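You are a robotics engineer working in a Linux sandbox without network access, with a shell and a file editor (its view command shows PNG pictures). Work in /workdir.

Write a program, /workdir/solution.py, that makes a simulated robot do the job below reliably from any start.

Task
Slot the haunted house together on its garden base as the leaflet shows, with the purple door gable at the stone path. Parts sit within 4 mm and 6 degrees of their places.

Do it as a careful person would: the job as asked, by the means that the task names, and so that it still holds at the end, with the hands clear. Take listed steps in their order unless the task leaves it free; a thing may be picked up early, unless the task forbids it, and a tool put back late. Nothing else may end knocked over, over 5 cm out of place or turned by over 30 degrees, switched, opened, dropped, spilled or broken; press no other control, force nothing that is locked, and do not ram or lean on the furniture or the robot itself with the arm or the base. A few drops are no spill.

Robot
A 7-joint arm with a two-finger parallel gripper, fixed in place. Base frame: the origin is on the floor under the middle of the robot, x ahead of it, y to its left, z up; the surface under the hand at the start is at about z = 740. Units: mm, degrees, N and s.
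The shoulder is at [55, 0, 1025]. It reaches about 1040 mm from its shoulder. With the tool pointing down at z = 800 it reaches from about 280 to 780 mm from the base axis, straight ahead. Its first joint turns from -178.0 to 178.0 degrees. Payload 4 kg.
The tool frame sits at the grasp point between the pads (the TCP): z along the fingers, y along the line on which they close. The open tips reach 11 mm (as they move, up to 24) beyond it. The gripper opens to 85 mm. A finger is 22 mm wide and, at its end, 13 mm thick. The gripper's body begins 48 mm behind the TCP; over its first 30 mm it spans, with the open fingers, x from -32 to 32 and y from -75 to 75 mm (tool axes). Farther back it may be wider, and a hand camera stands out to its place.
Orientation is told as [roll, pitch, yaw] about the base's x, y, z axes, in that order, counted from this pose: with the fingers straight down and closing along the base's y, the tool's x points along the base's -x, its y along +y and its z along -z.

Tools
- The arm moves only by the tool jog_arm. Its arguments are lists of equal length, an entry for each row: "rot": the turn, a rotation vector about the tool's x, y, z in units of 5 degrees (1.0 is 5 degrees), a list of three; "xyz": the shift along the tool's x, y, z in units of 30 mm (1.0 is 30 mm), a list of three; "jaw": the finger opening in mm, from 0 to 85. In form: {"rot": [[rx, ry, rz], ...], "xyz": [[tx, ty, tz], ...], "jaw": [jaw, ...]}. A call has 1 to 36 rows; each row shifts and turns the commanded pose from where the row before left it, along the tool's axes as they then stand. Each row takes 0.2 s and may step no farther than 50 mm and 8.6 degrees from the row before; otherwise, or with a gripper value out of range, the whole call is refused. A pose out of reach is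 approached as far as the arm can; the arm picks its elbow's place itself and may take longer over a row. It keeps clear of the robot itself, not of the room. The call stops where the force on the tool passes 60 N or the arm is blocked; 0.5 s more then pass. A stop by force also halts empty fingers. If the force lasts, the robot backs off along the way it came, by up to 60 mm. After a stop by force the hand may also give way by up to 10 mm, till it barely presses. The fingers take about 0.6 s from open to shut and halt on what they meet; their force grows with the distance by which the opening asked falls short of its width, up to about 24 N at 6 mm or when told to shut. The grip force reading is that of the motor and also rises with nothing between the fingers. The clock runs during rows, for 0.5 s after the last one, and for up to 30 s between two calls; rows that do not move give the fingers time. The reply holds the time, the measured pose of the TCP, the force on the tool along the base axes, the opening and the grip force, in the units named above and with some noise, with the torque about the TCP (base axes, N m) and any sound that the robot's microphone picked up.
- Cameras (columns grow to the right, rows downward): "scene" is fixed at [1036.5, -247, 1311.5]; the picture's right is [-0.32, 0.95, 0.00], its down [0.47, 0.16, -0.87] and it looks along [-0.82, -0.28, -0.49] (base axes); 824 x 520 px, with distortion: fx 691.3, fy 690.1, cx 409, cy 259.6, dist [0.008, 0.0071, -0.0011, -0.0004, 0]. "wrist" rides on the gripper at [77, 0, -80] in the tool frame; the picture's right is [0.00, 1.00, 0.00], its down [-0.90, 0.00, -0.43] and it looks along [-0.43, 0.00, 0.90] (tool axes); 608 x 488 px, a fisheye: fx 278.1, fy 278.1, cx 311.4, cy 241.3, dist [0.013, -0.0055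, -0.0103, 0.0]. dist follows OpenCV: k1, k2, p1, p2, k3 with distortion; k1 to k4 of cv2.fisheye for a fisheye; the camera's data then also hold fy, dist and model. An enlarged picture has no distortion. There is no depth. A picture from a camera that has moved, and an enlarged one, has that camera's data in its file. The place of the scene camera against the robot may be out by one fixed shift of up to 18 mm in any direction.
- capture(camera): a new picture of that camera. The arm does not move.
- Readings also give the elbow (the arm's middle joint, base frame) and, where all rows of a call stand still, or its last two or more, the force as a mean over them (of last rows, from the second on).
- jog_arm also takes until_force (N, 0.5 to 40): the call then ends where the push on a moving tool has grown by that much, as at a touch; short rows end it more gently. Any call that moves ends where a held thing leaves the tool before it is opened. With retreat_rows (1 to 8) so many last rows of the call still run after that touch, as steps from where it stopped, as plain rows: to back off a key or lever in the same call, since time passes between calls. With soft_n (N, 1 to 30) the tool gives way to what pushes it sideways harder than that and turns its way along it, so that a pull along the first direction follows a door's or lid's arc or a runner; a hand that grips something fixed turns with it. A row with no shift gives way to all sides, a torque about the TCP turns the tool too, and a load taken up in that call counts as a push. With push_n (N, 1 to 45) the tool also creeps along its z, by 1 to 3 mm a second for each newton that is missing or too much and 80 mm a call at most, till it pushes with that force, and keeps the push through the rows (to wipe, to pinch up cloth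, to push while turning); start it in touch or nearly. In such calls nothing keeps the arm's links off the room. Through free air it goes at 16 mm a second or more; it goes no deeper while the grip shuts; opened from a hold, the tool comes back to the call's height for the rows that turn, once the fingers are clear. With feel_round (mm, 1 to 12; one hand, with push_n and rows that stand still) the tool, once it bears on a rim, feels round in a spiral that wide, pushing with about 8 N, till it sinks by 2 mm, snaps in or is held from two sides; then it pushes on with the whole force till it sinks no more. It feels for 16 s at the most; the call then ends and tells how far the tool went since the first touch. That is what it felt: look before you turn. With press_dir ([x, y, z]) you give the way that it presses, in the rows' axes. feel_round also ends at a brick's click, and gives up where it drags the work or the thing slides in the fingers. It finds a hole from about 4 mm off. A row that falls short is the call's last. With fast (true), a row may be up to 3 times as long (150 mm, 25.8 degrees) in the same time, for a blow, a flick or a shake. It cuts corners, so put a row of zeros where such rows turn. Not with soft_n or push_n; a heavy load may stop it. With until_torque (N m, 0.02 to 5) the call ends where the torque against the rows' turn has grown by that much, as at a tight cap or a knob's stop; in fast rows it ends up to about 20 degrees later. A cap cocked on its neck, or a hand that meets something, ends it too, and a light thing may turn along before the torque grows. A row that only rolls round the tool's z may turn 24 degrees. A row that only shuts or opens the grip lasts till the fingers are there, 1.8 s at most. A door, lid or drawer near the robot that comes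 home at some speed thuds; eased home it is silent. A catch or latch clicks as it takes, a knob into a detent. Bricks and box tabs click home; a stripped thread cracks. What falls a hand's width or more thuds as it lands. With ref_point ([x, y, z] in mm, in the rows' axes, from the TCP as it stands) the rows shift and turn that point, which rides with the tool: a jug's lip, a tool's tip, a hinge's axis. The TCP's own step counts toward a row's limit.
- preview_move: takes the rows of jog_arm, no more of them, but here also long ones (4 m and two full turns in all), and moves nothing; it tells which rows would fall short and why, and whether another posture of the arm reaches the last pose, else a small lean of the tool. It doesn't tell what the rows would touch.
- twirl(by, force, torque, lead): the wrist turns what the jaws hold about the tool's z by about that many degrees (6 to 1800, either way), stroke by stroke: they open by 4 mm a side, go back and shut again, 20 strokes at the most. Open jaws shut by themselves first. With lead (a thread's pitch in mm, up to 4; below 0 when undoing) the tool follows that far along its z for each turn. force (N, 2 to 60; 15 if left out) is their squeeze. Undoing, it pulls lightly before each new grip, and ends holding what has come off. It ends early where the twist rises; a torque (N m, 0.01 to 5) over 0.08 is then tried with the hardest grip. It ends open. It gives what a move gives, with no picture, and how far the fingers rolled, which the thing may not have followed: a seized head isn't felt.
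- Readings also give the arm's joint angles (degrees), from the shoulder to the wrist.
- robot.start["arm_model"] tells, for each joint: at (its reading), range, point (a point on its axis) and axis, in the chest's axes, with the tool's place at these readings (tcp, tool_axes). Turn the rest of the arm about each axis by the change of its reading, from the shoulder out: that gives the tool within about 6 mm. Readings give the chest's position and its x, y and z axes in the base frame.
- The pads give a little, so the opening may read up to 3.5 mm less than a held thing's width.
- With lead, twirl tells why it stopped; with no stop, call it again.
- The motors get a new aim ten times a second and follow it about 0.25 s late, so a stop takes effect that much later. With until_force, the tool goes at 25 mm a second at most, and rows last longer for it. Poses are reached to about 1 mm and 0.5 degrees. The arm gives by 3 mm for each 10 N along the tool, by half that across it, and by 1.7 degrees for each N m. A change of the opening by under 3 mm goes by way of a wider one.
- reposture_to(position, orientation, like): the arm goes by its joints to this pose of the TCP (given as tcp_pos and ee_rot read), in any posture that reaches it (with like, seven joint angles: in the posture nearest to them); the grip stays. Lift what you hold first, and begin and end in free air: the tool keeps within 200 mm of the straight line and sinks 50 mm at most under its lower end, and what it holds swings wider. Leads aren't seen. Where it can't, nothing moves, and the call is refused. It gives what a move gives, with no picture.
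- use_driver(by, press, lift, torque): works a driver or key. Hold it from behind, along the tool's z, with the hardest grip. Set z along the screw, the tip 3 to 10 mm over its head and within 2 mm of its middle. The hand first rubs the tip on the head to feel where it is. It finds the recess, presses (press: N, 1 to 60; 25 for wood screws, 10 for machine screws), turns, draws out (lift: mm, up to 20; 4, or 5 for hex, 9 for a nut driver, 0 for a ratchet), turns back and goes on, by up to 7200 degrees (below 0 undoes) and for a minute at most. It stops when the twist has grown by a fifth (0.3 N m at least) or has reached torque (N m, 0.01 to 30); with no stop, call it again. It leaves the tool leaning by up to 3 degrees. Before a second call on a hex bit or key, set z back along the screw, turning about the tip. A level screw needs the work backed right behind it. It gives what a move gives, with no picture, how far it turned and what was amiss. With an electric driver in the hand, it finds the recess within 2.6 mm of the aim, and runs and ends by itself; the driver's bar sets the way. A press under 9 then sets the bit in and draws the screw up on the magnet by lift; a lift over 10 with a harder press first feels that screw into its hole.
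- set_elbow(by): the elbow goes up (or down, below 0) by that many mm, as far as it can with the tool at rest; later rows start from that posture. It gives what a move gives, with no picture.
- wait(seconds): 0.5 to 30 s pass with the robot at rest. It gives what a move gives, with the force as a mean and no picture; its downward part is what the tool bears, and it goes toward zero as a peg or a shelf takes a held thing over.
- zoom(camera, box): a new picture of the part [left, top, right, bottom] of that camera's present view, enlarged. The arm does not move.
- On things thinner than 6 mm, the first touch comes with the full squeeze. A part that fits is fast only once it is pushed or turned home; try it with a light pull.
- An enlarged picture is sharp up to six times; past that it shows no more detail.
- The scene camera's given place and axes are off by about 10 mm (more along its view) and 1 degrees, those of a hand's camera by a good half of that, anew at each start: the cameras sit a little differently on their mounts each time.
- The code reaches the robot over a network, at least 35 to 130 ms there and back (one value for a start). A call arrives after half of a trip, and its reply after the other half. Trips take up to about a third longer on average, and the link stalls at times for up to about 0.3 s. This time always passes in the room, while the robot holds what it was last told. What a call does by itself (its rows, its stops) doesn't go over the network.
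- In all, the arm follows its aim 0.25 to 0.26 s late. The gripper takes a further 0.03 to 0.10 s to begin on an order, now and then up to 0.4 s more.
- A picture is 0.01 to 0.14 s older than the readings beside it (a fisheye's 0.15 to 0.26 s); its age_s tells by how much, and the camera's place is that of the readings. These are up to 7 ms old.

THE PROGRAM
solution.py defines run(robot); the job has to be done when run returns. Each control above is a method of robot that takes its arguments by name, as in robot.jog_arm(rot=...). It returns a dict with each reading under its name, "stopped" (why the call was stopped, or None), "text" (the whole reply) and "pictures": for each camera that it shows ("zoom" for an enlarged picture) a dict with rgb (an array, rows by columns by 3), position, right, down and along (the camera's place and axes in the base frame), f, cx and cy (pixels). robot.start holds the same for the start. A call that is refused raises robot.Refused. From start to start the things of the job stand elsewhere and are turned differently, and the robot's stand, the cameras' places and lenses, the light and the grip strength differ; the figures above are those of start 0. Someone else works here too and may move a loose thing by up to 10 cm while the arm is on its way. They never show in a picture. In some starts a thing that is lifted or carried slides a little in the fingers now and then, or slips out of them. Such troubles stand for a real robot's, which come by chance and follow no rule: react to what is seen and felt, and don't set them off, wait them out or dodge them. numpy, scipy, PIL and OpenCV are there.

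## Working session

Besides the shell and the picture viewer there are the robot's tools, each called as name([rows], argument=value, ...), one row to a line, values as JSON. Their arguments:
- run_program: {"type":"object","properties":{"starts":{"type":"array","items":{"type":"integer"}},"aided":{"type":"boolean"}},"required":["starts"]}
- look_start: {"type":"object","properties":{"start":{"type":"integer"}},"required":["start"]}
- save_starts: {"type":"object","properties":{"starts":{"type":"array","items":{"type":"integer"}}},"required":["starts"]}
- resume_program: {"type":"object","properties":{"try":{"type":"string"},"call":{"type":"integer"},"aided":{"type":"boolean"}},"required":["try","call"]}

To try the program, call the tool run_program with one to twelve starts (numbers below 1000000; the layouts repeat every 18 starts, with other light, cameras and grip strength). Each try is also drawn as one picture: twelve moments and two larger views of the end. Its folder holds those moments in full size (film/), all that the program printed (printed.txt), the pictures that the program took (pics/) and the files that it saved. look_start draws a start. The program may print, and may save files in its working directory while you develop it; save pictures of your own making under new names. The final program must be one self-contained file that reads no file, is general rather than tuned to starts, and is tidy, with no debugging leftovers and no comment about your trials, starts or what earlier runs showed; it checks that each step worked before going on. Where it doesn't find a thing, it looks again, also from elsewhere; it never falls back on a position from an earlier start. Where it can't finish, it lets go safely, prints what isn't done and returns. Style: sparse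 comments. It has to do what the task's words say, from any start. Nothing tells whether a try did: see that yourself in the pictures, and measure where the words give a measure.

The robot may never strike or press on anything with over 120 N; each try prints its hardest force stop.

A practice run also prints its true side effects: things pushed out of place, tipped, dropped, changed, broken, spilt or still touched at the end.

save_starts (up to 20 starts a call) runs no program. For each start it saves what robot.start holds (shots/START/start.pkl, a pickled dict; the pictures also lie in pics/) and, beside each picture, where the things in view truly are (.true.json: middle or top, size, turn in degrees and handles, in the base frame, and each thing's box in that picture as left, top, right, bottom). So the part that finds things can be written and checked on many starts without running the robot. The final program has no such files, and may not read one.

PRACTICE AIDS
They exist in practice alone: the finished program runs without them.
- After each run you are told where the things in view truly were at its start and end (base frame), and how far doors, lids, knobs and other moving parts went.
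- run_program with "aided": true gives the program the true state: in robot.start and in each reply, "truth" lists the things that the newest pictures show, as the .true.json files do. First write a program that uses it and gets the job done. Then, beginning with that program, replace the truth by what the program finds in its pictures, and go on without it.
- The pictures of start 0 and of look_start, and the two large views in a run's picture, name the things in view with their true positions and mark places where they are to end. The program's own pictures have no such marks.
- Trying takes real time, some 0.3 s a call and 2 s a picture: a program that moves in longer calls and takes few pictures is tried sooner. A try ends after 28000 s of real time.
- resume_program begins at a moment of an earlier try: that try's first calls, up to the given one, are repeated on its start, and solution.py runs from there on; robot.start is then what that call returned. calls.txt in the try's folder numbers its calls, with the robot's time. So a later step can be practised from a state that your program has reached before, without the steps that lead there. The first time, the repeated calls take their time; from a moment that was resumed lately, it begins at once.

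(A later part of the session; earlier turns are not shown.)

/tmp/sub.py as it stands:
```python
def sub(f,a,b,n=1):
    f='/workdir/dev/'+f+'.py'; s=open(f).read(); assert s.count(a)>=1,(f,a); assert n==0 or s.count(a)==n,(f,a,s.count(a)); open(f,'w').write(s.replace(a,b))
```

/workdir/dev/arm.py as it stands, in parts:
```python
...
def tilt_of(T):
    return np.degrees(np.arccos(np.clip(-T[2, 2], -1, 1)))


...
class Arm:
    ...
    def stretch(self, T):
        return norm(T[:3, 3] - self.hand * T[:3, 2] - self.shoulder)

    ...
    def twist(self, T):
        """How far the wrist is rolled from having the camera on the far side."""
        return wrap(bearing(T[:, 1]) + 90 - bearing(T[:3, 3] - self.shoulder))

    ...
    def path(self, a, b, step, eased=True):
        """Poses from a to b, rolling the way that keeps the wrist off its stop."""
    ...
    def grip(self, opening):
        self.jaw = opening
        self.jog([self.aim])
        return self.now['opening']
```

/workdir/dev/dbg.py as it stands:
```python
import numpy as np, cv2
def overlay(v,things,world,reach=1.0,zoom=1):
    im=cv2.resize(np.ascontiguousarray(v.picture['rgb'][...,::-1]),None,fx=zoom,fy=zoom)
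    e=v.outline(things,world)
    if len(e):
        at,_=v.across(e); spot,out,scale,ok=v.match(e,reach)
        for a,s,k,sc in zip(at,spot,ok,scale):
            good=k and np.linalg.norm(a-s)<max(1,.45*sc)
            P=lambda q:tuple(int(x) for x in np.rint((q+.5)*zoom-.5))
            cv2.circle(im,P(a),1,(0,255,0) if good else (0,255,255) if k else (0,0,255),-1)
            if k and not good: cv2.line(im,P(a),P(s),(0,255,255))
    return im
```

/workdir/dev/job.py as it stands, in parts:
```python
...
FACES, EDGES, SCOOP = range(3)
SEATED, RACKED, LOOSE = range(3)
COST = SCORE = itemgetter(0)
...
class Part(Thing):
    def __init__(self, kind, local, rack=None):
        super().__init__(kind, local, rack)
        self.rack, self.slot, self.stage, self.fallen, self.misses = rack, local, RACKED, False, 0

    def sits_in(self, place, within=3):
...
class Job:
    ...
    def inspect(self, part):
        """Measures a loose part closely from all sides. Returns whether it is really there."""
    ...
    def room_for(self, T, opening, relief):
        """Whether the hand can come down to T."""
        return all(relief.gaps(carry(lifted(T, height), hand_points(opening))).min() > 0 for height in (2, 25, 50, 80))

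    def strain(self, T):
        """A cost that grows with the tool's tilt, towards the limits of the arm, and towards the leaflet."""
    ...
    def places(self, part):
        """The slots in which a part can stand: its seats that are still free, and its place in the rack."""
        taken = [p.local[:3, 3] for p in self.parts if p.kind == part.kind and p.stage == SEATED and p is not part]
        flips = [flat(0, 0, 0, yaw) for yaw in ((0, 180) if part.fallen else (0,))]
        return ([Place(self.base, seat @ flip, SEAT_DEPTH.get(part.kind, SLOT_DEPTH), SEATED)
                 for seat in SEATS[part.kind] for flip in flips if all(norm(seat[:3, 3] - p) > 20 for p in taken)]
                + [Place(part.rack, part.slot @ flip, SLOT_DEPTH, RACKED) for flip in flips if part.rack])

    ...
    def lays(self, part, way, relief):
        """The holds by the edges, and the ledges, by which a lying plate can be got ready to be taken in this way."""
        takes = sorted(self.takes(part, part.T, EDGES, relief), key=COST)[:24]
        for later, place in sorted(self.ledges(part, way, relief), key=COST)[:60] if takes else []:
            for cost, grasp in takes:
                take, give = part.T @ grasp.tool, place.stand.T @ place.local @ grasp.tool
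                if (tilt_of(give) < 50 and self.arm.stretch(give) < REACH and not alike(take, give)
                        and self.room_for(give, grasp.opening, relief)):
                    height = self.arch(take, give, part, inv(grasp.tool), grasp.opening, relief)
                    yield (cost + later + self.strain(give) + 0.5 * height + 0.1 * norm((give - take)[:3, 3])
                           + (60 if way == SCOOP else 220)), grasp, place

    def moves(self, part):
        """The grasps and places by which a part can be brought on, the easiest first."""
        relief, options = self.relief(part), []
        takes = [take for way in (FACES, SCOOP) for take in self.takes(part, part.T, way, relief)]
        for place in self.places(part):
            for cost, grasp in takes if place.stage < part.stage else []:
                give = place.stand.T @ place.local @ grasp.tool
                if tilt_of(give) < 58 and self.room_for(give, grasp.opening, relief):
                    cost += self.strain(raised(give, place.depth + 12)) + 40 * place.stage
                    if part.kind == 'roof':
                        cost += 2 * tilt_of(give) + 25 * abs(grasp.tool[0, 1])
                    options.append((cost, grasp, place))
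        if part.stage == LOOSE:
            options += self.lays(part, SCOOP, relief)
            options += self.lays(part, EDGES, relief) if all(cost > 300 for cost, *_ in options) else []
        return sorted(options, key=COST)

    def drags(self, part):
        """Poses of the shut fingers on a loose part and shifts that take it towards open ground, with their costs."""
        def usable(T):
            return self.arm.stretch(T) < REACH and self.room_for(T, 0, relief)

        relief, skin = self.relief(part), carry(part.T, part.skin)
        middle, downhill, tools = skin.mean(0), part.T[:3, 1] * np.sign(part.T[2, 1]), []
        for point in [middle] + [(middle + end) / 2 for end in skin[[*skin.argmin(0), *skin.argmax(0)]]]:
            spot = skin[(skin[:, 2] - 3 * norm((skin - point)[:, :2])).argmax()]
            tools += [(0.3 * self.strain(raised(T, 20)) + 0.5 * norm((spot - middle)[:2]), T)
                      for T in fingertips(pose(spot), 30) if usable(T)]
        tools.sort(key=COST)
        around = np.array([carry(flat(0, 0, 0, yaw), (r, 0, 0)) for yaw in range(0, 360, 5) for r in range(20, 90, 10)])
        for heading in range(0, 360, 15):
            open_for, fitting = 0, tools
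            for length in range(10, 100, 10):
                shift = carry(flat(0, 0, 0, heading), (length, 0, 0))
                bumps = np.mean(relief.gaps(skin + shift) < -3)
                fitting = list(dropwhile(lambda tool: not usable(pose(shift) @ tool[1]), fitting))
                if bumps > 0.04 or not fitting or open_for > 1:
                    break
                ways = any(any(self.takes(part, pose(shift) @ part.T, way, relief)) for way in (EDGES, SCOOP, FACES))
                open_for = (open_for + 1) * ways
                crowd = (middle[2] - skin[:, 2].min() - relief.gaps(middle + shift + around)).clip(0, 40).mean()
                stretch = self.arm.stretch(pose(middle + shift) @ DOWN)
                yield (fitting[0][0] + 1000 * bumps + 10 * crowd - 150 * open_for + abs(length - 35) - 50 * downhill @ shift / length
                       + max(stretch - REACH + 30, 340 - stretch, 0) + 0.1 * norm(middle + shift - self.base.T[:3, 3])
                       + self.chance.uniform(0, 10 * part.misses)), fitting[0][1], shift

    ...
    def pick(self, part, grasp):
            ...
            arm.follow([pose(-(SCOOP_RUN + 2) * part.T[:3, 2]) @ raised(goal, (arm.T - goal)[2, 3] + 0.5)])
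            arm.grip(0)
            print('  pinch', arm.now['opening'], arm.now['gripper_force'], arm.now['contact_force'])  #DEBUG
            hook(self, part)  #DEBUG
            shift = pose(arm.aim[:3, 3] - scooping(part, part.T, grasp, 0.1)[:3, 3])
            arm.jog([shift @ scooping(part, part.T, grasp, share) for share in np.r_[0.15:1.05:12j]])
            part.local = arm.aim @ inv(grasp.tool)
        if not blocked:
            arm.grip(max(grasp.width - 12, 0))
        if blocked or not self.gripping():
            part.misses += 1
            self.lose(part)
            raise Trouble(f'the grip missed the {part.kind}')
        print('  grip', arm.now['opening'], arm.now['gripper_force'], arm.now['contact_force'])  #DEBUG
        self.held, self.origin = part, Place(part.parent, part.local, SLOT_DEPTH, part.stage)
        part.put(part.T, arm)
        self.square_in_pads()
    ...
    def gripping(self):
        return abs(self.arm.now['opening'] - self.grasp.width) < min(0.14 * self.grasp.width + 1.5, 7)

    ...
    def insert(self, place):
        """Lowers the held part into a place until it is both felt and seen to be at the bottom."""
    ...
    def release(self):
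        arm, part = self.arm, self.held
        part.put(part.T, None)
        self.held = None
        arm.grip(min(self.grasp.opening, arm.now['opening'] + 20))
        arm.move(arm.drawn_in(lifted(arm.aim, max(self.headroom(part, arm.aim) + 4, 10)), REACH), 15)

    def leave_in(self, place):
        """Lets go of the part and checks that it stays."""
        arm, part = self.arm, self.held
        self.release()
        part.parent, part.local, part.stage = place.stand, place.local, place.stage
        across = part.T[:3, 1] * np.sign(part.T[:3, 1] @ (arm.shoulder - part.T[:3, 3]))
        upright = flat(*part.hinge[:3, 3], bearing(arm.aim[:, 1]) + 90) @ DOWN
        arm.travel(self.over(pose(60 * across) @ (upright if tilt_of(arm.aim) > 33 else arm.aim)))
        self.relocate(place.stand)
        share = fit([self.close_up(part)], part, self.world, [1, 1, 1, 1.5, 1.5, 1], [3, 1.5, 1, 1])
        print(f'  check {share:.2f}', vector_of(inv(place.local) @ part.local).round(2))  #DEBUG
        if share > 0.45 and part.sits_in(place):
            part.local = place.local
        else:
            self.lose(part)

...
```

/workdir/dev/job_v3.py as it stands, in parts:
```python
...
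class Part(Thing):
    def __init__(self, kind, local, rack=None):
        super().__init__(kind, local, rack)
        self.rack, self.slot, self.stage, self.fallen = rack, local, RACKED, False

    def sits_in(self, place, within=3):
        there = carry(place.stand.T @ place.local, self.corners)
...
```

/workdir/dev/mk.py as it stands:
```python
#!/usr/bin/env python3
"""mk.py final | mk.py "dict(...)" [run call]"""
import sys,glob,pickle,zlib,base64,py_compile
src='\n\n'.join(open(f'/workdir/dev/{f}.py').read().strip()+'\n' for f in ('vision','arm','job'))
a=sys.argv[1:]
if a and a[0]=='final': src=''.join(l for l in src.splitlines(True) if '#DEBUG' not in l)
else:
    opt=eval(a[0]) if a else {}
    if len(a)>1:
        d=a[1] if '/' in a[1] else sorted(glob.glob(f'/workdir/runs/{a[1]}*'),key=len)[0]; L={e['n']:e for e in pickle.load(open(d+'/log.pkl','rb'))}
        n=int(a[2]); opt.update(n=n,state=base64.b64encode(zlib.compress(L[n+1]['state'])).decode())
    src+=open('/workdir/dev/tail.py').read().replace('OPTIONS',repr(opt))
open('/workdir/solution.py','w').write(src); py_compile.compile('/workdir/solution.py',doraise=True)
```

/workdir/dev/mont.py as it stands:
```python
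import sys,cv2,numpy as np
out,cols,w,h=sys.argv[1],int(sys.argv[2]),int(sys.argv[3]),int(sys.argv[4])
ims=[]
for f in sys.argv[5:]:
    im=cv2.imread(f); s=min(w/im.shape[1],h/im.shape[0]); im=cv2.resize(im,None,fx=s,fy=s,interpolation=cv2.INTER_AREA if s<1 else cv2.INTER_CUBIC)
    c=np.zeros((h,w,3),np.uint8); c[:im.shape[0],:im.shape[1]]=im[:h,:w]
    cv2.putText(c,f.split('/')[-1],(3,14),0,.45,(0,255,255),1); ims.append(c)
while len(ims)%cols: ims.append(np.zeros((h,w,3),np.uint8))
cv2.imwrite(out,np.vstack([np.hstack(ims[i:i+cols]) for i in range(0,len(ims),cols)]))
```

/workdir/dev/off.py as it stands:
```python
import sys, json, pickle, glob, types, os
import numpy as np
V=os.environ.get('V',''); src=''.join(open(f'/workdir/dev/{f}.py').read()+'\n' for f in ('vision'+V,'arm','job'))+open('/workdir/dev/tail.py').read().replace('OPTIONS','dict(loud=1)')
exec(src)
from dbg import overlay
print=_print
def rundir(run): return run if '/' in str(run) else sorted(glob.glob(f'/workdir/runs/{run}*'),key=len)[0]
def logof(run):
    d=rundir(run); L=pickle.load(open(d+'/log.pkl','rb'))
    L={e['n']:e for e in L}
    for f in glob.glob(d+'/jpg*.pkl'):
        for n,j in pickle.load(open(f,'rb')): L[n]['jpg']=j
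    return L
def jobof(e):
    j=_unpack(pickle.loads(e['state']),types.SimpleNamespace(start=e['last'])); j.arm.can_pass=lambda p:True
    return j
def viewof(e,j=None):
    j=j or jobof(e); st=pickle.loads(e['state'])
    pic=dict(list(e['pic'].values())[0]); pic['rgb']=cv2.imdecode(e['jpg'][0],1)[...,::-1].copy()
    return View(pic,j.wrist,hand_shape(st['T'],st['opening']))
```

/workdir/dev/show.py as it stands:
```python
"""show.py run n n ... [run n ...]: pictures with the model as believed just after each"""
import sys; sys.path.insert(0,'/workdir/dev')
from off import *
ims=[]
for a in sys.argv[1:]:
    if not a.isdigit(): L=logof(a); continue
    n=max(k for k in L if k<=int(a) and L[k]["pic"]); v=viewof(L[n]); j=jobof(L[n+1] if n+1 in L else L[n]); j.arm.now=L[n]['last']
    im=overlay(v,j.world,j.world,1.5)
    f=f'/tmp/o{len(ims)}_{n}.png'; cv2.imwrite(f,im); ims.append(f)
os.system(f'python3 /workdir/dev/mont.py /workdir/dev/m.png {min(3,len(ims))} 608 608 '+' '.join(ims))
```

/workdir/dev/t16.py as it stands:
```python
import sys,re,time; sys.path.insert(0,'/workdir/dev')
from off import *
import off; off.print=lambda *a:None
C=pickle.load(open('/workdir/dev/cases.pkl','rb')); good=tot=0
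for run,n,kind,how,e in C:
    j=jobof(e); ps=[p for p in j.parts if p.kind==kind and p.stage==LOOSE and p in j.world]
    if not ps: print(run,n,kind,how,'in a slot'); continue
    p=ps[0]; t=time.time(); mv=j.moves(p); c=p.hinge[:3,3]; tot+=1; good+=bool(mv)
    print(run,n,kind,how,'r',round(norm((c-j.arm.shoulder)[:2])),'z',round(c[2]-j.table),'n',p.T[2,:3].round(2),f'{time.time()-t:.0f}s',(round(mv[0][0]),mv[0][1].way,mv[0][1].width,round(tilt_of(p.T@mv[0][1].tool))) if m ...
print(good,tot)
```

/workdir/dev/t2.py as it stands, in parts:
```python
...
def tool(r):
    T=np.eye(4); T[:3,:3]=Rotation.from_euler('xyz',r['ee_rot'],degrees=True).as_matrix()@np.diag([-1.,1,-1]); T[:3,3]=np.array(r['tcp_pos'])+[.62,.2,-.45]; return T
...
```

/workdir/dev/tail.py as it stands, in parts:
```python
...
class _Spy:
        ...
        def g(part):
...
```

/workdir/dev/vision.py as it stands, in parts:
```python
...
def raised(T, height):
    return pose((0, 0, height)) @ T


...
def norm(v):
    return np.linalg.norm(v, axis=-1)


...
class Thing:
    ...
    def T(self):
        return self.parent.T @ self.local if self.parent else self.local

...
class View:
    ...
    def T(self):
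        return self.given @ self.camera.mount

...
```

View /workdir/runs/024_start150/film.png

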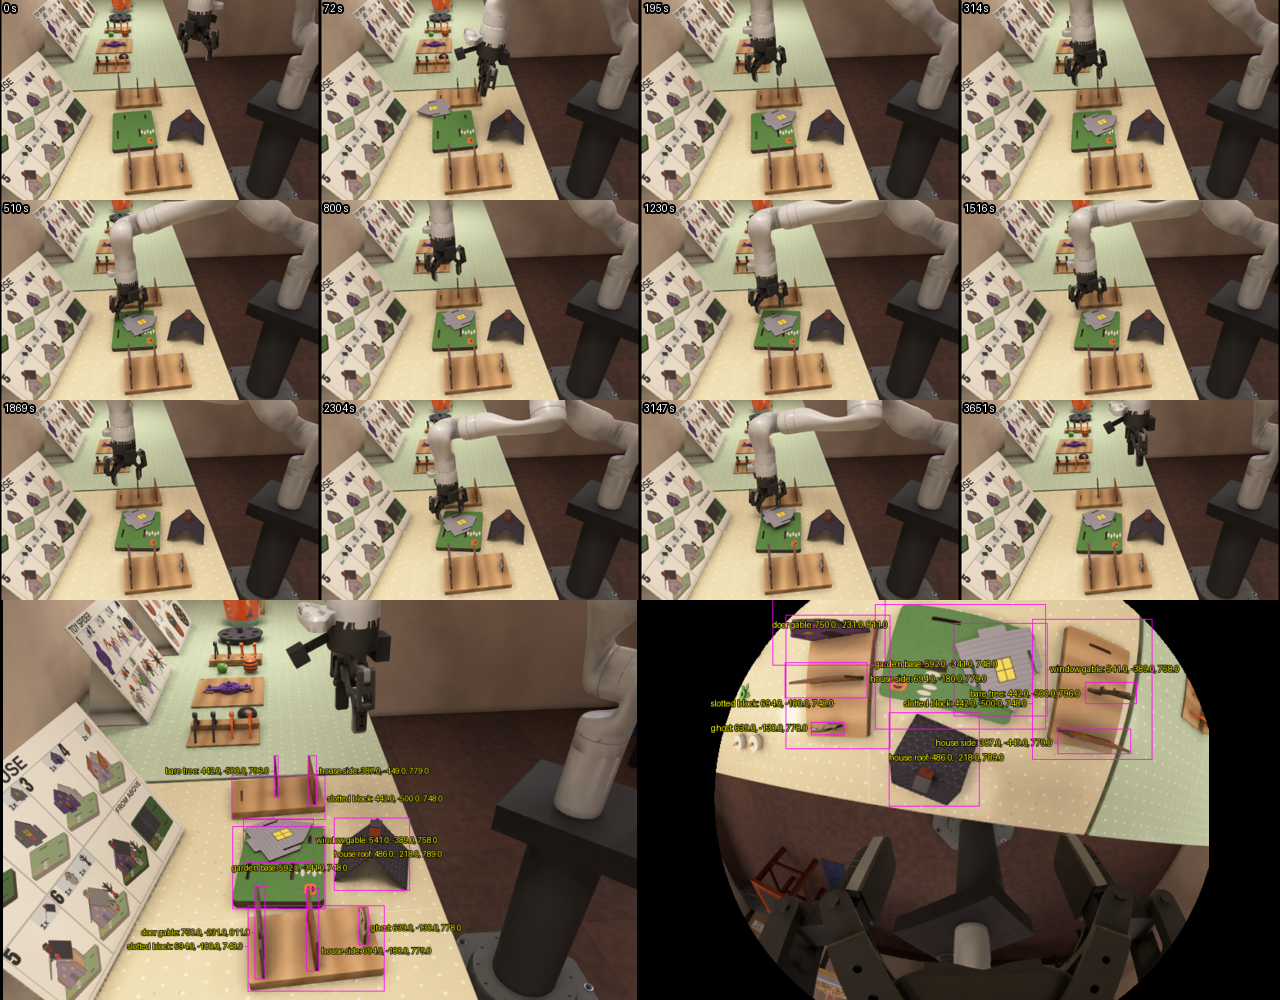

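```bash
cd /workdir; export OMP_NUM_THREADS=1; cat > dev/t21.py <<'E'
import sys; sys.path.insert(0,'/workdir/dev')
from off import *
L=logof('024_start150')
for n in (70,93):
    j=jobof(L[n]); p=[p for p in j.parts if p.stage==LOOSE][0]
    print([(round(c),g.way,pl.stand.kind,pl.stage,round(j.arm.stretch(pl.stand.T@pl.local@g.tool)),round(j.arm.twist(pl.stand.T@pl.local@g.tool))) for c,g,pl in j.moves(p) if g.way!=EDGES][:6])
for n in range(163,170): print(n,L[n]['name'],{k:v for k,v in L[n]['kw'].items() if k not in('rot',)} if n==167 else '',L[n]['text'][:420].replace('\n',' | ') if L[n]['name']=='jog_arm' else '')
E
python3 dev/t21.py; python3 dev/show.py 024_start150 166 169
```

```text
[(197, 2, 'rack', 1, 725, -81), (198, 2, 'rack', 1, 725, 99), (287, 2, 'base', 0, 737, 81), (288, 2, 'base', 0, 737, -99)]
[(198, 2, 'rack', 1, 725, -81), (199, 2, 'rack', 1, 725, 99), (202, 2, 'rack', 1, 725, -81), (203, 2, 'rack', 1, 725, 99), (289, 2, 'base', 0, 737, 81), (289, 2, 'base', 0, 737, -99)]
163 jog_arm  t: 321.9 | tcp_pos: [563.1, -424.1, 774.8] | ee_rot: [0.1, -0.2, 73.3] | contact_force: [0.1, 0.7, -0.1] | mean force: [0.01, 0.28, -0.15] | ft_torque: [0.01, 0.01, 0.03] | opening: 82.2 | gripper_force: 0.1 | joint angles: [-37.0, 62.7, 8.7, 52.6, -8.6, 65.3, -62.0] | elbow: [357.2, -232.4, 1217.6] | joints allow a turn about the tool's z of: [130.0, -260.0] | chest position: [-0.1, 0.0, 1024.7] | chest axes: [[1.0, 0.0, 0.0], [0.0, 1.0, 0
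164 jog_arm  t: 324.4 | tcp_pos: [563.6, -423.8, 767.9] | ee_rot: [0.0, -0.1, 73.3] | contact_force: [-0.5, -0.7, 0.7] | ft_torque: [-0.02, -0.03, 0.01] | opening: 82.2 | gripper_force: 0.5 | joint angles: [-36.9, 63.2, 8.7, 52.8, -8.7, 64.6, -62.0] | elbow: [359.1, -228.6, 1213.6] | joints allow a turn about the tool's z of: [130.0, -260.0] | chest position: [-0.1, 0.0, 1024.7] | chest axes: [[1.0, 0.0, 0.0], [0.0, 1.0, 0.0], [0.0, 0.0, 1.0]] | stopped
165 jog_arm  t: 325.4 | tcp_pos: [564.2, -424.8, 772.3] | ee_rot: [0.0, 0.0, 73.3] | contact_force: [-1.4, 0.0, 5.5] | mean force: [-0.95, 0.25, 4.96] | ft_torque: [-0.01, 0.13, 0.01] | opening: 71.0 | gripper_force: 37.1 | joint angles: [-36.9, 63.0, 8.8, 52.5, -8.6, 65.1, -62.1] | elbow: [359.1, -229.0, 1212.6] | joints allow a turn about the tool's z of: [130.0, -260.0] | chest position: [-0.2, 0.1, 1024.7] | chest axes: [[1.0, 0.0, 0.0001], [0.0, 1.
166 zoom  
167 jog_arm {'xyz': [[-0.00014259172911958254, 3.789561257387201e-15, -0.11333324363152997], [-0.0001425917291233721, 0.0, -0.11333324363152997], [-0.00014259172912147732, 3.789561257387201e-15, -0.11333324363152997], [-0.00014259172912242473, 0.0, -0.11333324363152618], [-0.00014259172912052995, 3.789561257387201e-15, -0.11333324363152618]], 'jaw': [58.900000000000006, 58.900000000000006, 58.900000000000006, 58.900000000000006, 58.900000000000006], 'until_force': 8} t: 326.9 | tcp_pos: [562.1, -423.5, 778.8] | ee_rot: [0.6, -0.2, 73.3] | contact_force: [-0.7, 0.6, 4.0] | ft_torque: [0.06, 0.18, -0.01] | opening: 57.0 | gripper_force: 1.7 | joint angles: [-36.9, 62.7, 8.8, 51.8, -8.5, 66.7, -62.1] | elbow: [355.0, -228.6, 1216.6] | joints allow a turn about the tool's z of: [130.0, -260.0] | chest position: [-0.1, 0.1, 1024.7] | chest axes: [[1.0, 0.0, 0.0], [0.0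, 1.0, -0.0001], [0.0, 0.0001, 1.0]] | st
168 jog_arm  t: 327.8 | tcp_pos: [562.8, -422.9, 776.9] | ee_rot: [0.2, 0.0, 73.3] | contact_force: [0.4, -0.3, 0.4] | mean force: [-0.36, 0.33, 1.04] | ft_torque: [-0.03, -0.01, -0.03] | opening: 77.4 | gripper_force: 0.1 | joint angles: [-36.7, 62.4, 8.9, 52.9, -8.5, 65.4, -62.2] | elbow: [356.7, -226.9, 1218.2] | joints allow a turn about the tool's z of: [130.0, -260.0] | chest position: [-0.1, 0.0, 1024.7] | chest axes: [[1.0, 0.0, 0.0], [0.0, 1.0,
169 jog_arm  t: 330.6 | tcp_pos: [560.7, -423.4, 919.8] | ee_rot: [0.3, -0.1, 73.3] | contact_force: [0.4, 0.9, 0.7] | mean force: [0.06, -0.05, -0.11] | ft_torque: [0.01, 0.01, -0.03] | opening: 77.4 | gripper_force: 0.1 | joint angles: [-37.1, 55.0, 10.0, 41.8, -8.2, 83.9, -62.8] | elbow: [331.4, -212.4, 1264.4] | joints allow a turn about the tool's z of: [120.0, -260.0] | chest position: [-0.1, 0.0, 1024.7] | chest axes: [[1.0, 0.0, 0.0], [0.0, 1.0,
```

View /workdir/dev/m.png

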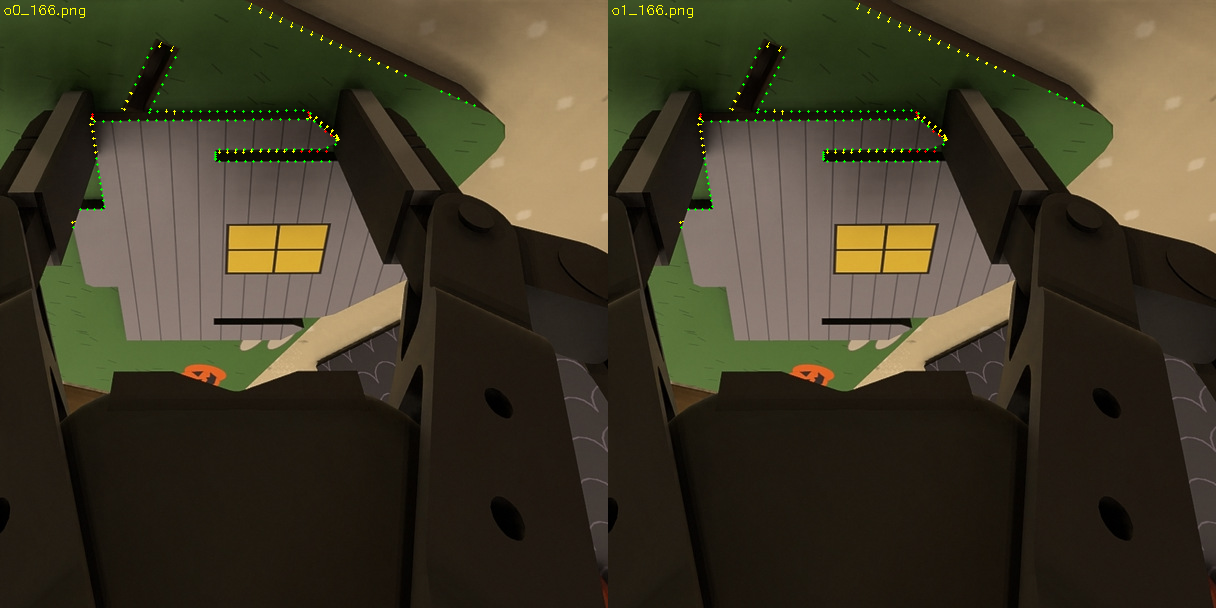

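```bash
cd /workdir; export OMP_NUM_THREADS=1; cat > /tmp/e.py <<'E'
exec(open('/tmp/sub.py').read())
s=open('/workdir/dev/job.py').read()
a=s.index('    def moves(self, part):'); b=s.index('    def drags(self, part):')
s=s[:a]+'''    def moves(self, part):
        """The grasps and places by which a part can be brought on, the easiest first."""
        relief, options, onward = self.relief(part), [], []
        takes = [take for way in (FACES, SCOOP) for take in self.takes(part, part.T, way, relief)]
        for place, (cost, grasp) in product(self.places(part), takes):
            give = place.stand.T @ place.local @ grasp.tool
            if place.stage < part.stage and tilt_of(give) < 58 and self.room_for(give, grasp.opening, relief):
                onward.append(self.strain(raised(give, place.depth + 12)) + 40 * place.stage)
                if part.kind == 'roof':
                    cost += 2 * tilt_of(give) + 25 * abs(grasp.tool[0, 1])
                options.append((cost + onward[-1], grasp, place))
        if part.stage == LOOSE and part.laid < 8:
            for way, toll in ((SCOOP, 60), (EDGES, 220)):
                toll += min(onward, default=0) + 80 * part.laid
                options += [(cost + toll, grasp, place) for cost, grasp, place in self.lays(part, way, relief)]
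        return sorted(options, key=COST)

'''+s[b:]
open('/workdir/dev/job.py','w').write(s)
sub('job','''                    yield (cost + later + self.strain(give) + 0.5 * height + 0.1 * norm((give - take)[:3, 3])
                           + (60 if way == SCOOP else 220)), grasp, place
''','''                    yield cost + later + self.strain(give) + 0.5 * height + 0.1 * norm((give - take)[:3, 3]), grasp, place
''')
sub('job','''        self.rack, self.slot, self.stage, self.fallen, self.misses = rack, local, RACKED, False, 0
''','''        self.rack, self.slot, self.stage, self.fallen = rack, local, RACKED, False
        self.misses = self.laid = 0
''')
sub('job','''        self.release()
        if not self.inspect(part):
''','''        self.release()
        part.laid += 1
        if not self.inspect(part):
''')
sub('job','arm.grip(max(grasp.width - 12, 0))','arm.grip(grasp.width - 9 if grasp.way == EDGES else 0)')
sub('job','min(0.14 * self.grasp.width + 1.5, 7)','min(0.14 * self.grasp.width + 1.5, 6)')
E
python3 /tmp/e.py; python3 dev/t21.py | head -2; python3 dev/t16.py > /tmp/t16.txt 2>&1; grep -c . /tmp/t16.txt; grep "NONE\|^[0-9]* [0-9]*$" /tmp/t16.txt; awk '{print $(NF-2)}' /tmp/t16.txt | sort | uniq -c | head; sort -t'(' -k2 -n /tmp/t16.txt | tail -8 | cut -c1-130
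```

```text
[(197, 2, 'rack', 1, 725, -81), (198, 2, 'rack', 1, 725, 99), (287, 2, 'base', 0, 737, 81), (288, 2, 'base', 0, 737, -99)]
[(198, 2, 'rack', 1, 725, -81), (199, 2, 'rack', 1, 725, 99), (202, 2, 'rack', 1, 725, -81), (203, 2, 'rack', 1, 725, 99), (289, 2, 'base', 0, 737, 81), (289, 2, 'base', 0, 737, -99)]
Still running in the background as job /tmp/bash_jobs.1000/19a196e2377d (pid 4163).
```

```bash
tail -30 /tmp/bash_jobs.1000/19a196e2377d/stdout; cat /tmp/bash_jobs.1000/19a196e2377d/stderr; awk '{for(i=1;i<=NF;i++) if($i ~ /^[0-9]+s$/) printf "%s ", $i}' /tmp/t16.txt
```

```text
[(197, 2, 'rack', 1, 725, -81), (198, 2, 'rack', 1, 725, 99), (287, 2, 'base', 0, 737, 81), (288, 2, 'base', 0, 737, -99)]
[(198, 2, 'rack', 1, 725, -81), (199, 2, 'rack', 1, 725, 99), (202, 2, 'rack', 1, 725, -81), (203, 2, 'rack', 1, 725, 99), (289, 2, 'base', 0, 737, 81), (289, 2, 'base', 0, 737, -99)]
80
017_start1 173 side sab r 584 z 17 n [ 0.   -0.91 -0.41] 0s NONE <<<<<<
017_start5 572 tree sab r 607 z 18 n [-0.01 -1.   -0.  ] 0s NONE <<<<<<
019_start113 156 side sab r 665 z 18 n [ 0. -1.  0.] 0s NONE <<<<<<
64 67
     20 0,
      3 0s
     42 1,
      2 2,
      1 64 67
     12 in
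017_start5 47 window gable sab r 733 z 14 n [-0.04 -0.98 -0.18] 9s (211, 1, 79.4, 18)
017_start13 143 door gable sab r 633 z 18 n [ 0.01  1.   -0.01] 4s (221, 1, 40, 1)
019_start115 251 ghost sab r 676 z 15 n [-0.01  0.92 -0.38] 12s (229, 1, 22, 6)
019_start114 160 side sab r 629 z 18 n [-0. -1. -0.] 5s (231, 1, 70, 0)
021_start123 68 window gable nat r 793 z 13 n [ 0.   -0.99 -0.16] 11s (242, 1, 40, 19)
017_start8 47 window gable sab r 695 z 3 n [-0. -1. -0.] 6s (248, 1, 79.4, 0)
019_start115 126 side sab r 561 z 16 n [ 0.18 -0.97 -0.14] 7s (263, 1, 70, 13)
021_start123 378 door gable nat r 786 z 15 n [-0.02  0.98 -0.19] 4s (326, 1, 40, 17)
10s 10s 8s 5s 13s 11s 12s 11s 11s 10s 6s 2s 0s 6s 42s 6s 1s 18s 20s 4s 8s 1s 0s 6s 2s 9s 3s 5s 1s 22s 0s 9s 8s 28s 8s 16s 8s 6s 3s 2s 22s 22s 14s 4s 10s 16s 11s 0s 7s 7s 5s 32s 32s 24s 12s 7s 12s 14s 7s 14s 9s 33s 11s 9s 0s 11s 4s 
```

```bash
cd /workdir; python3 dev/mk.py "dict(drops=['window gable','door gable'],steps=['window gable','door gable'],out=10)"
```

```text
(no output)
```

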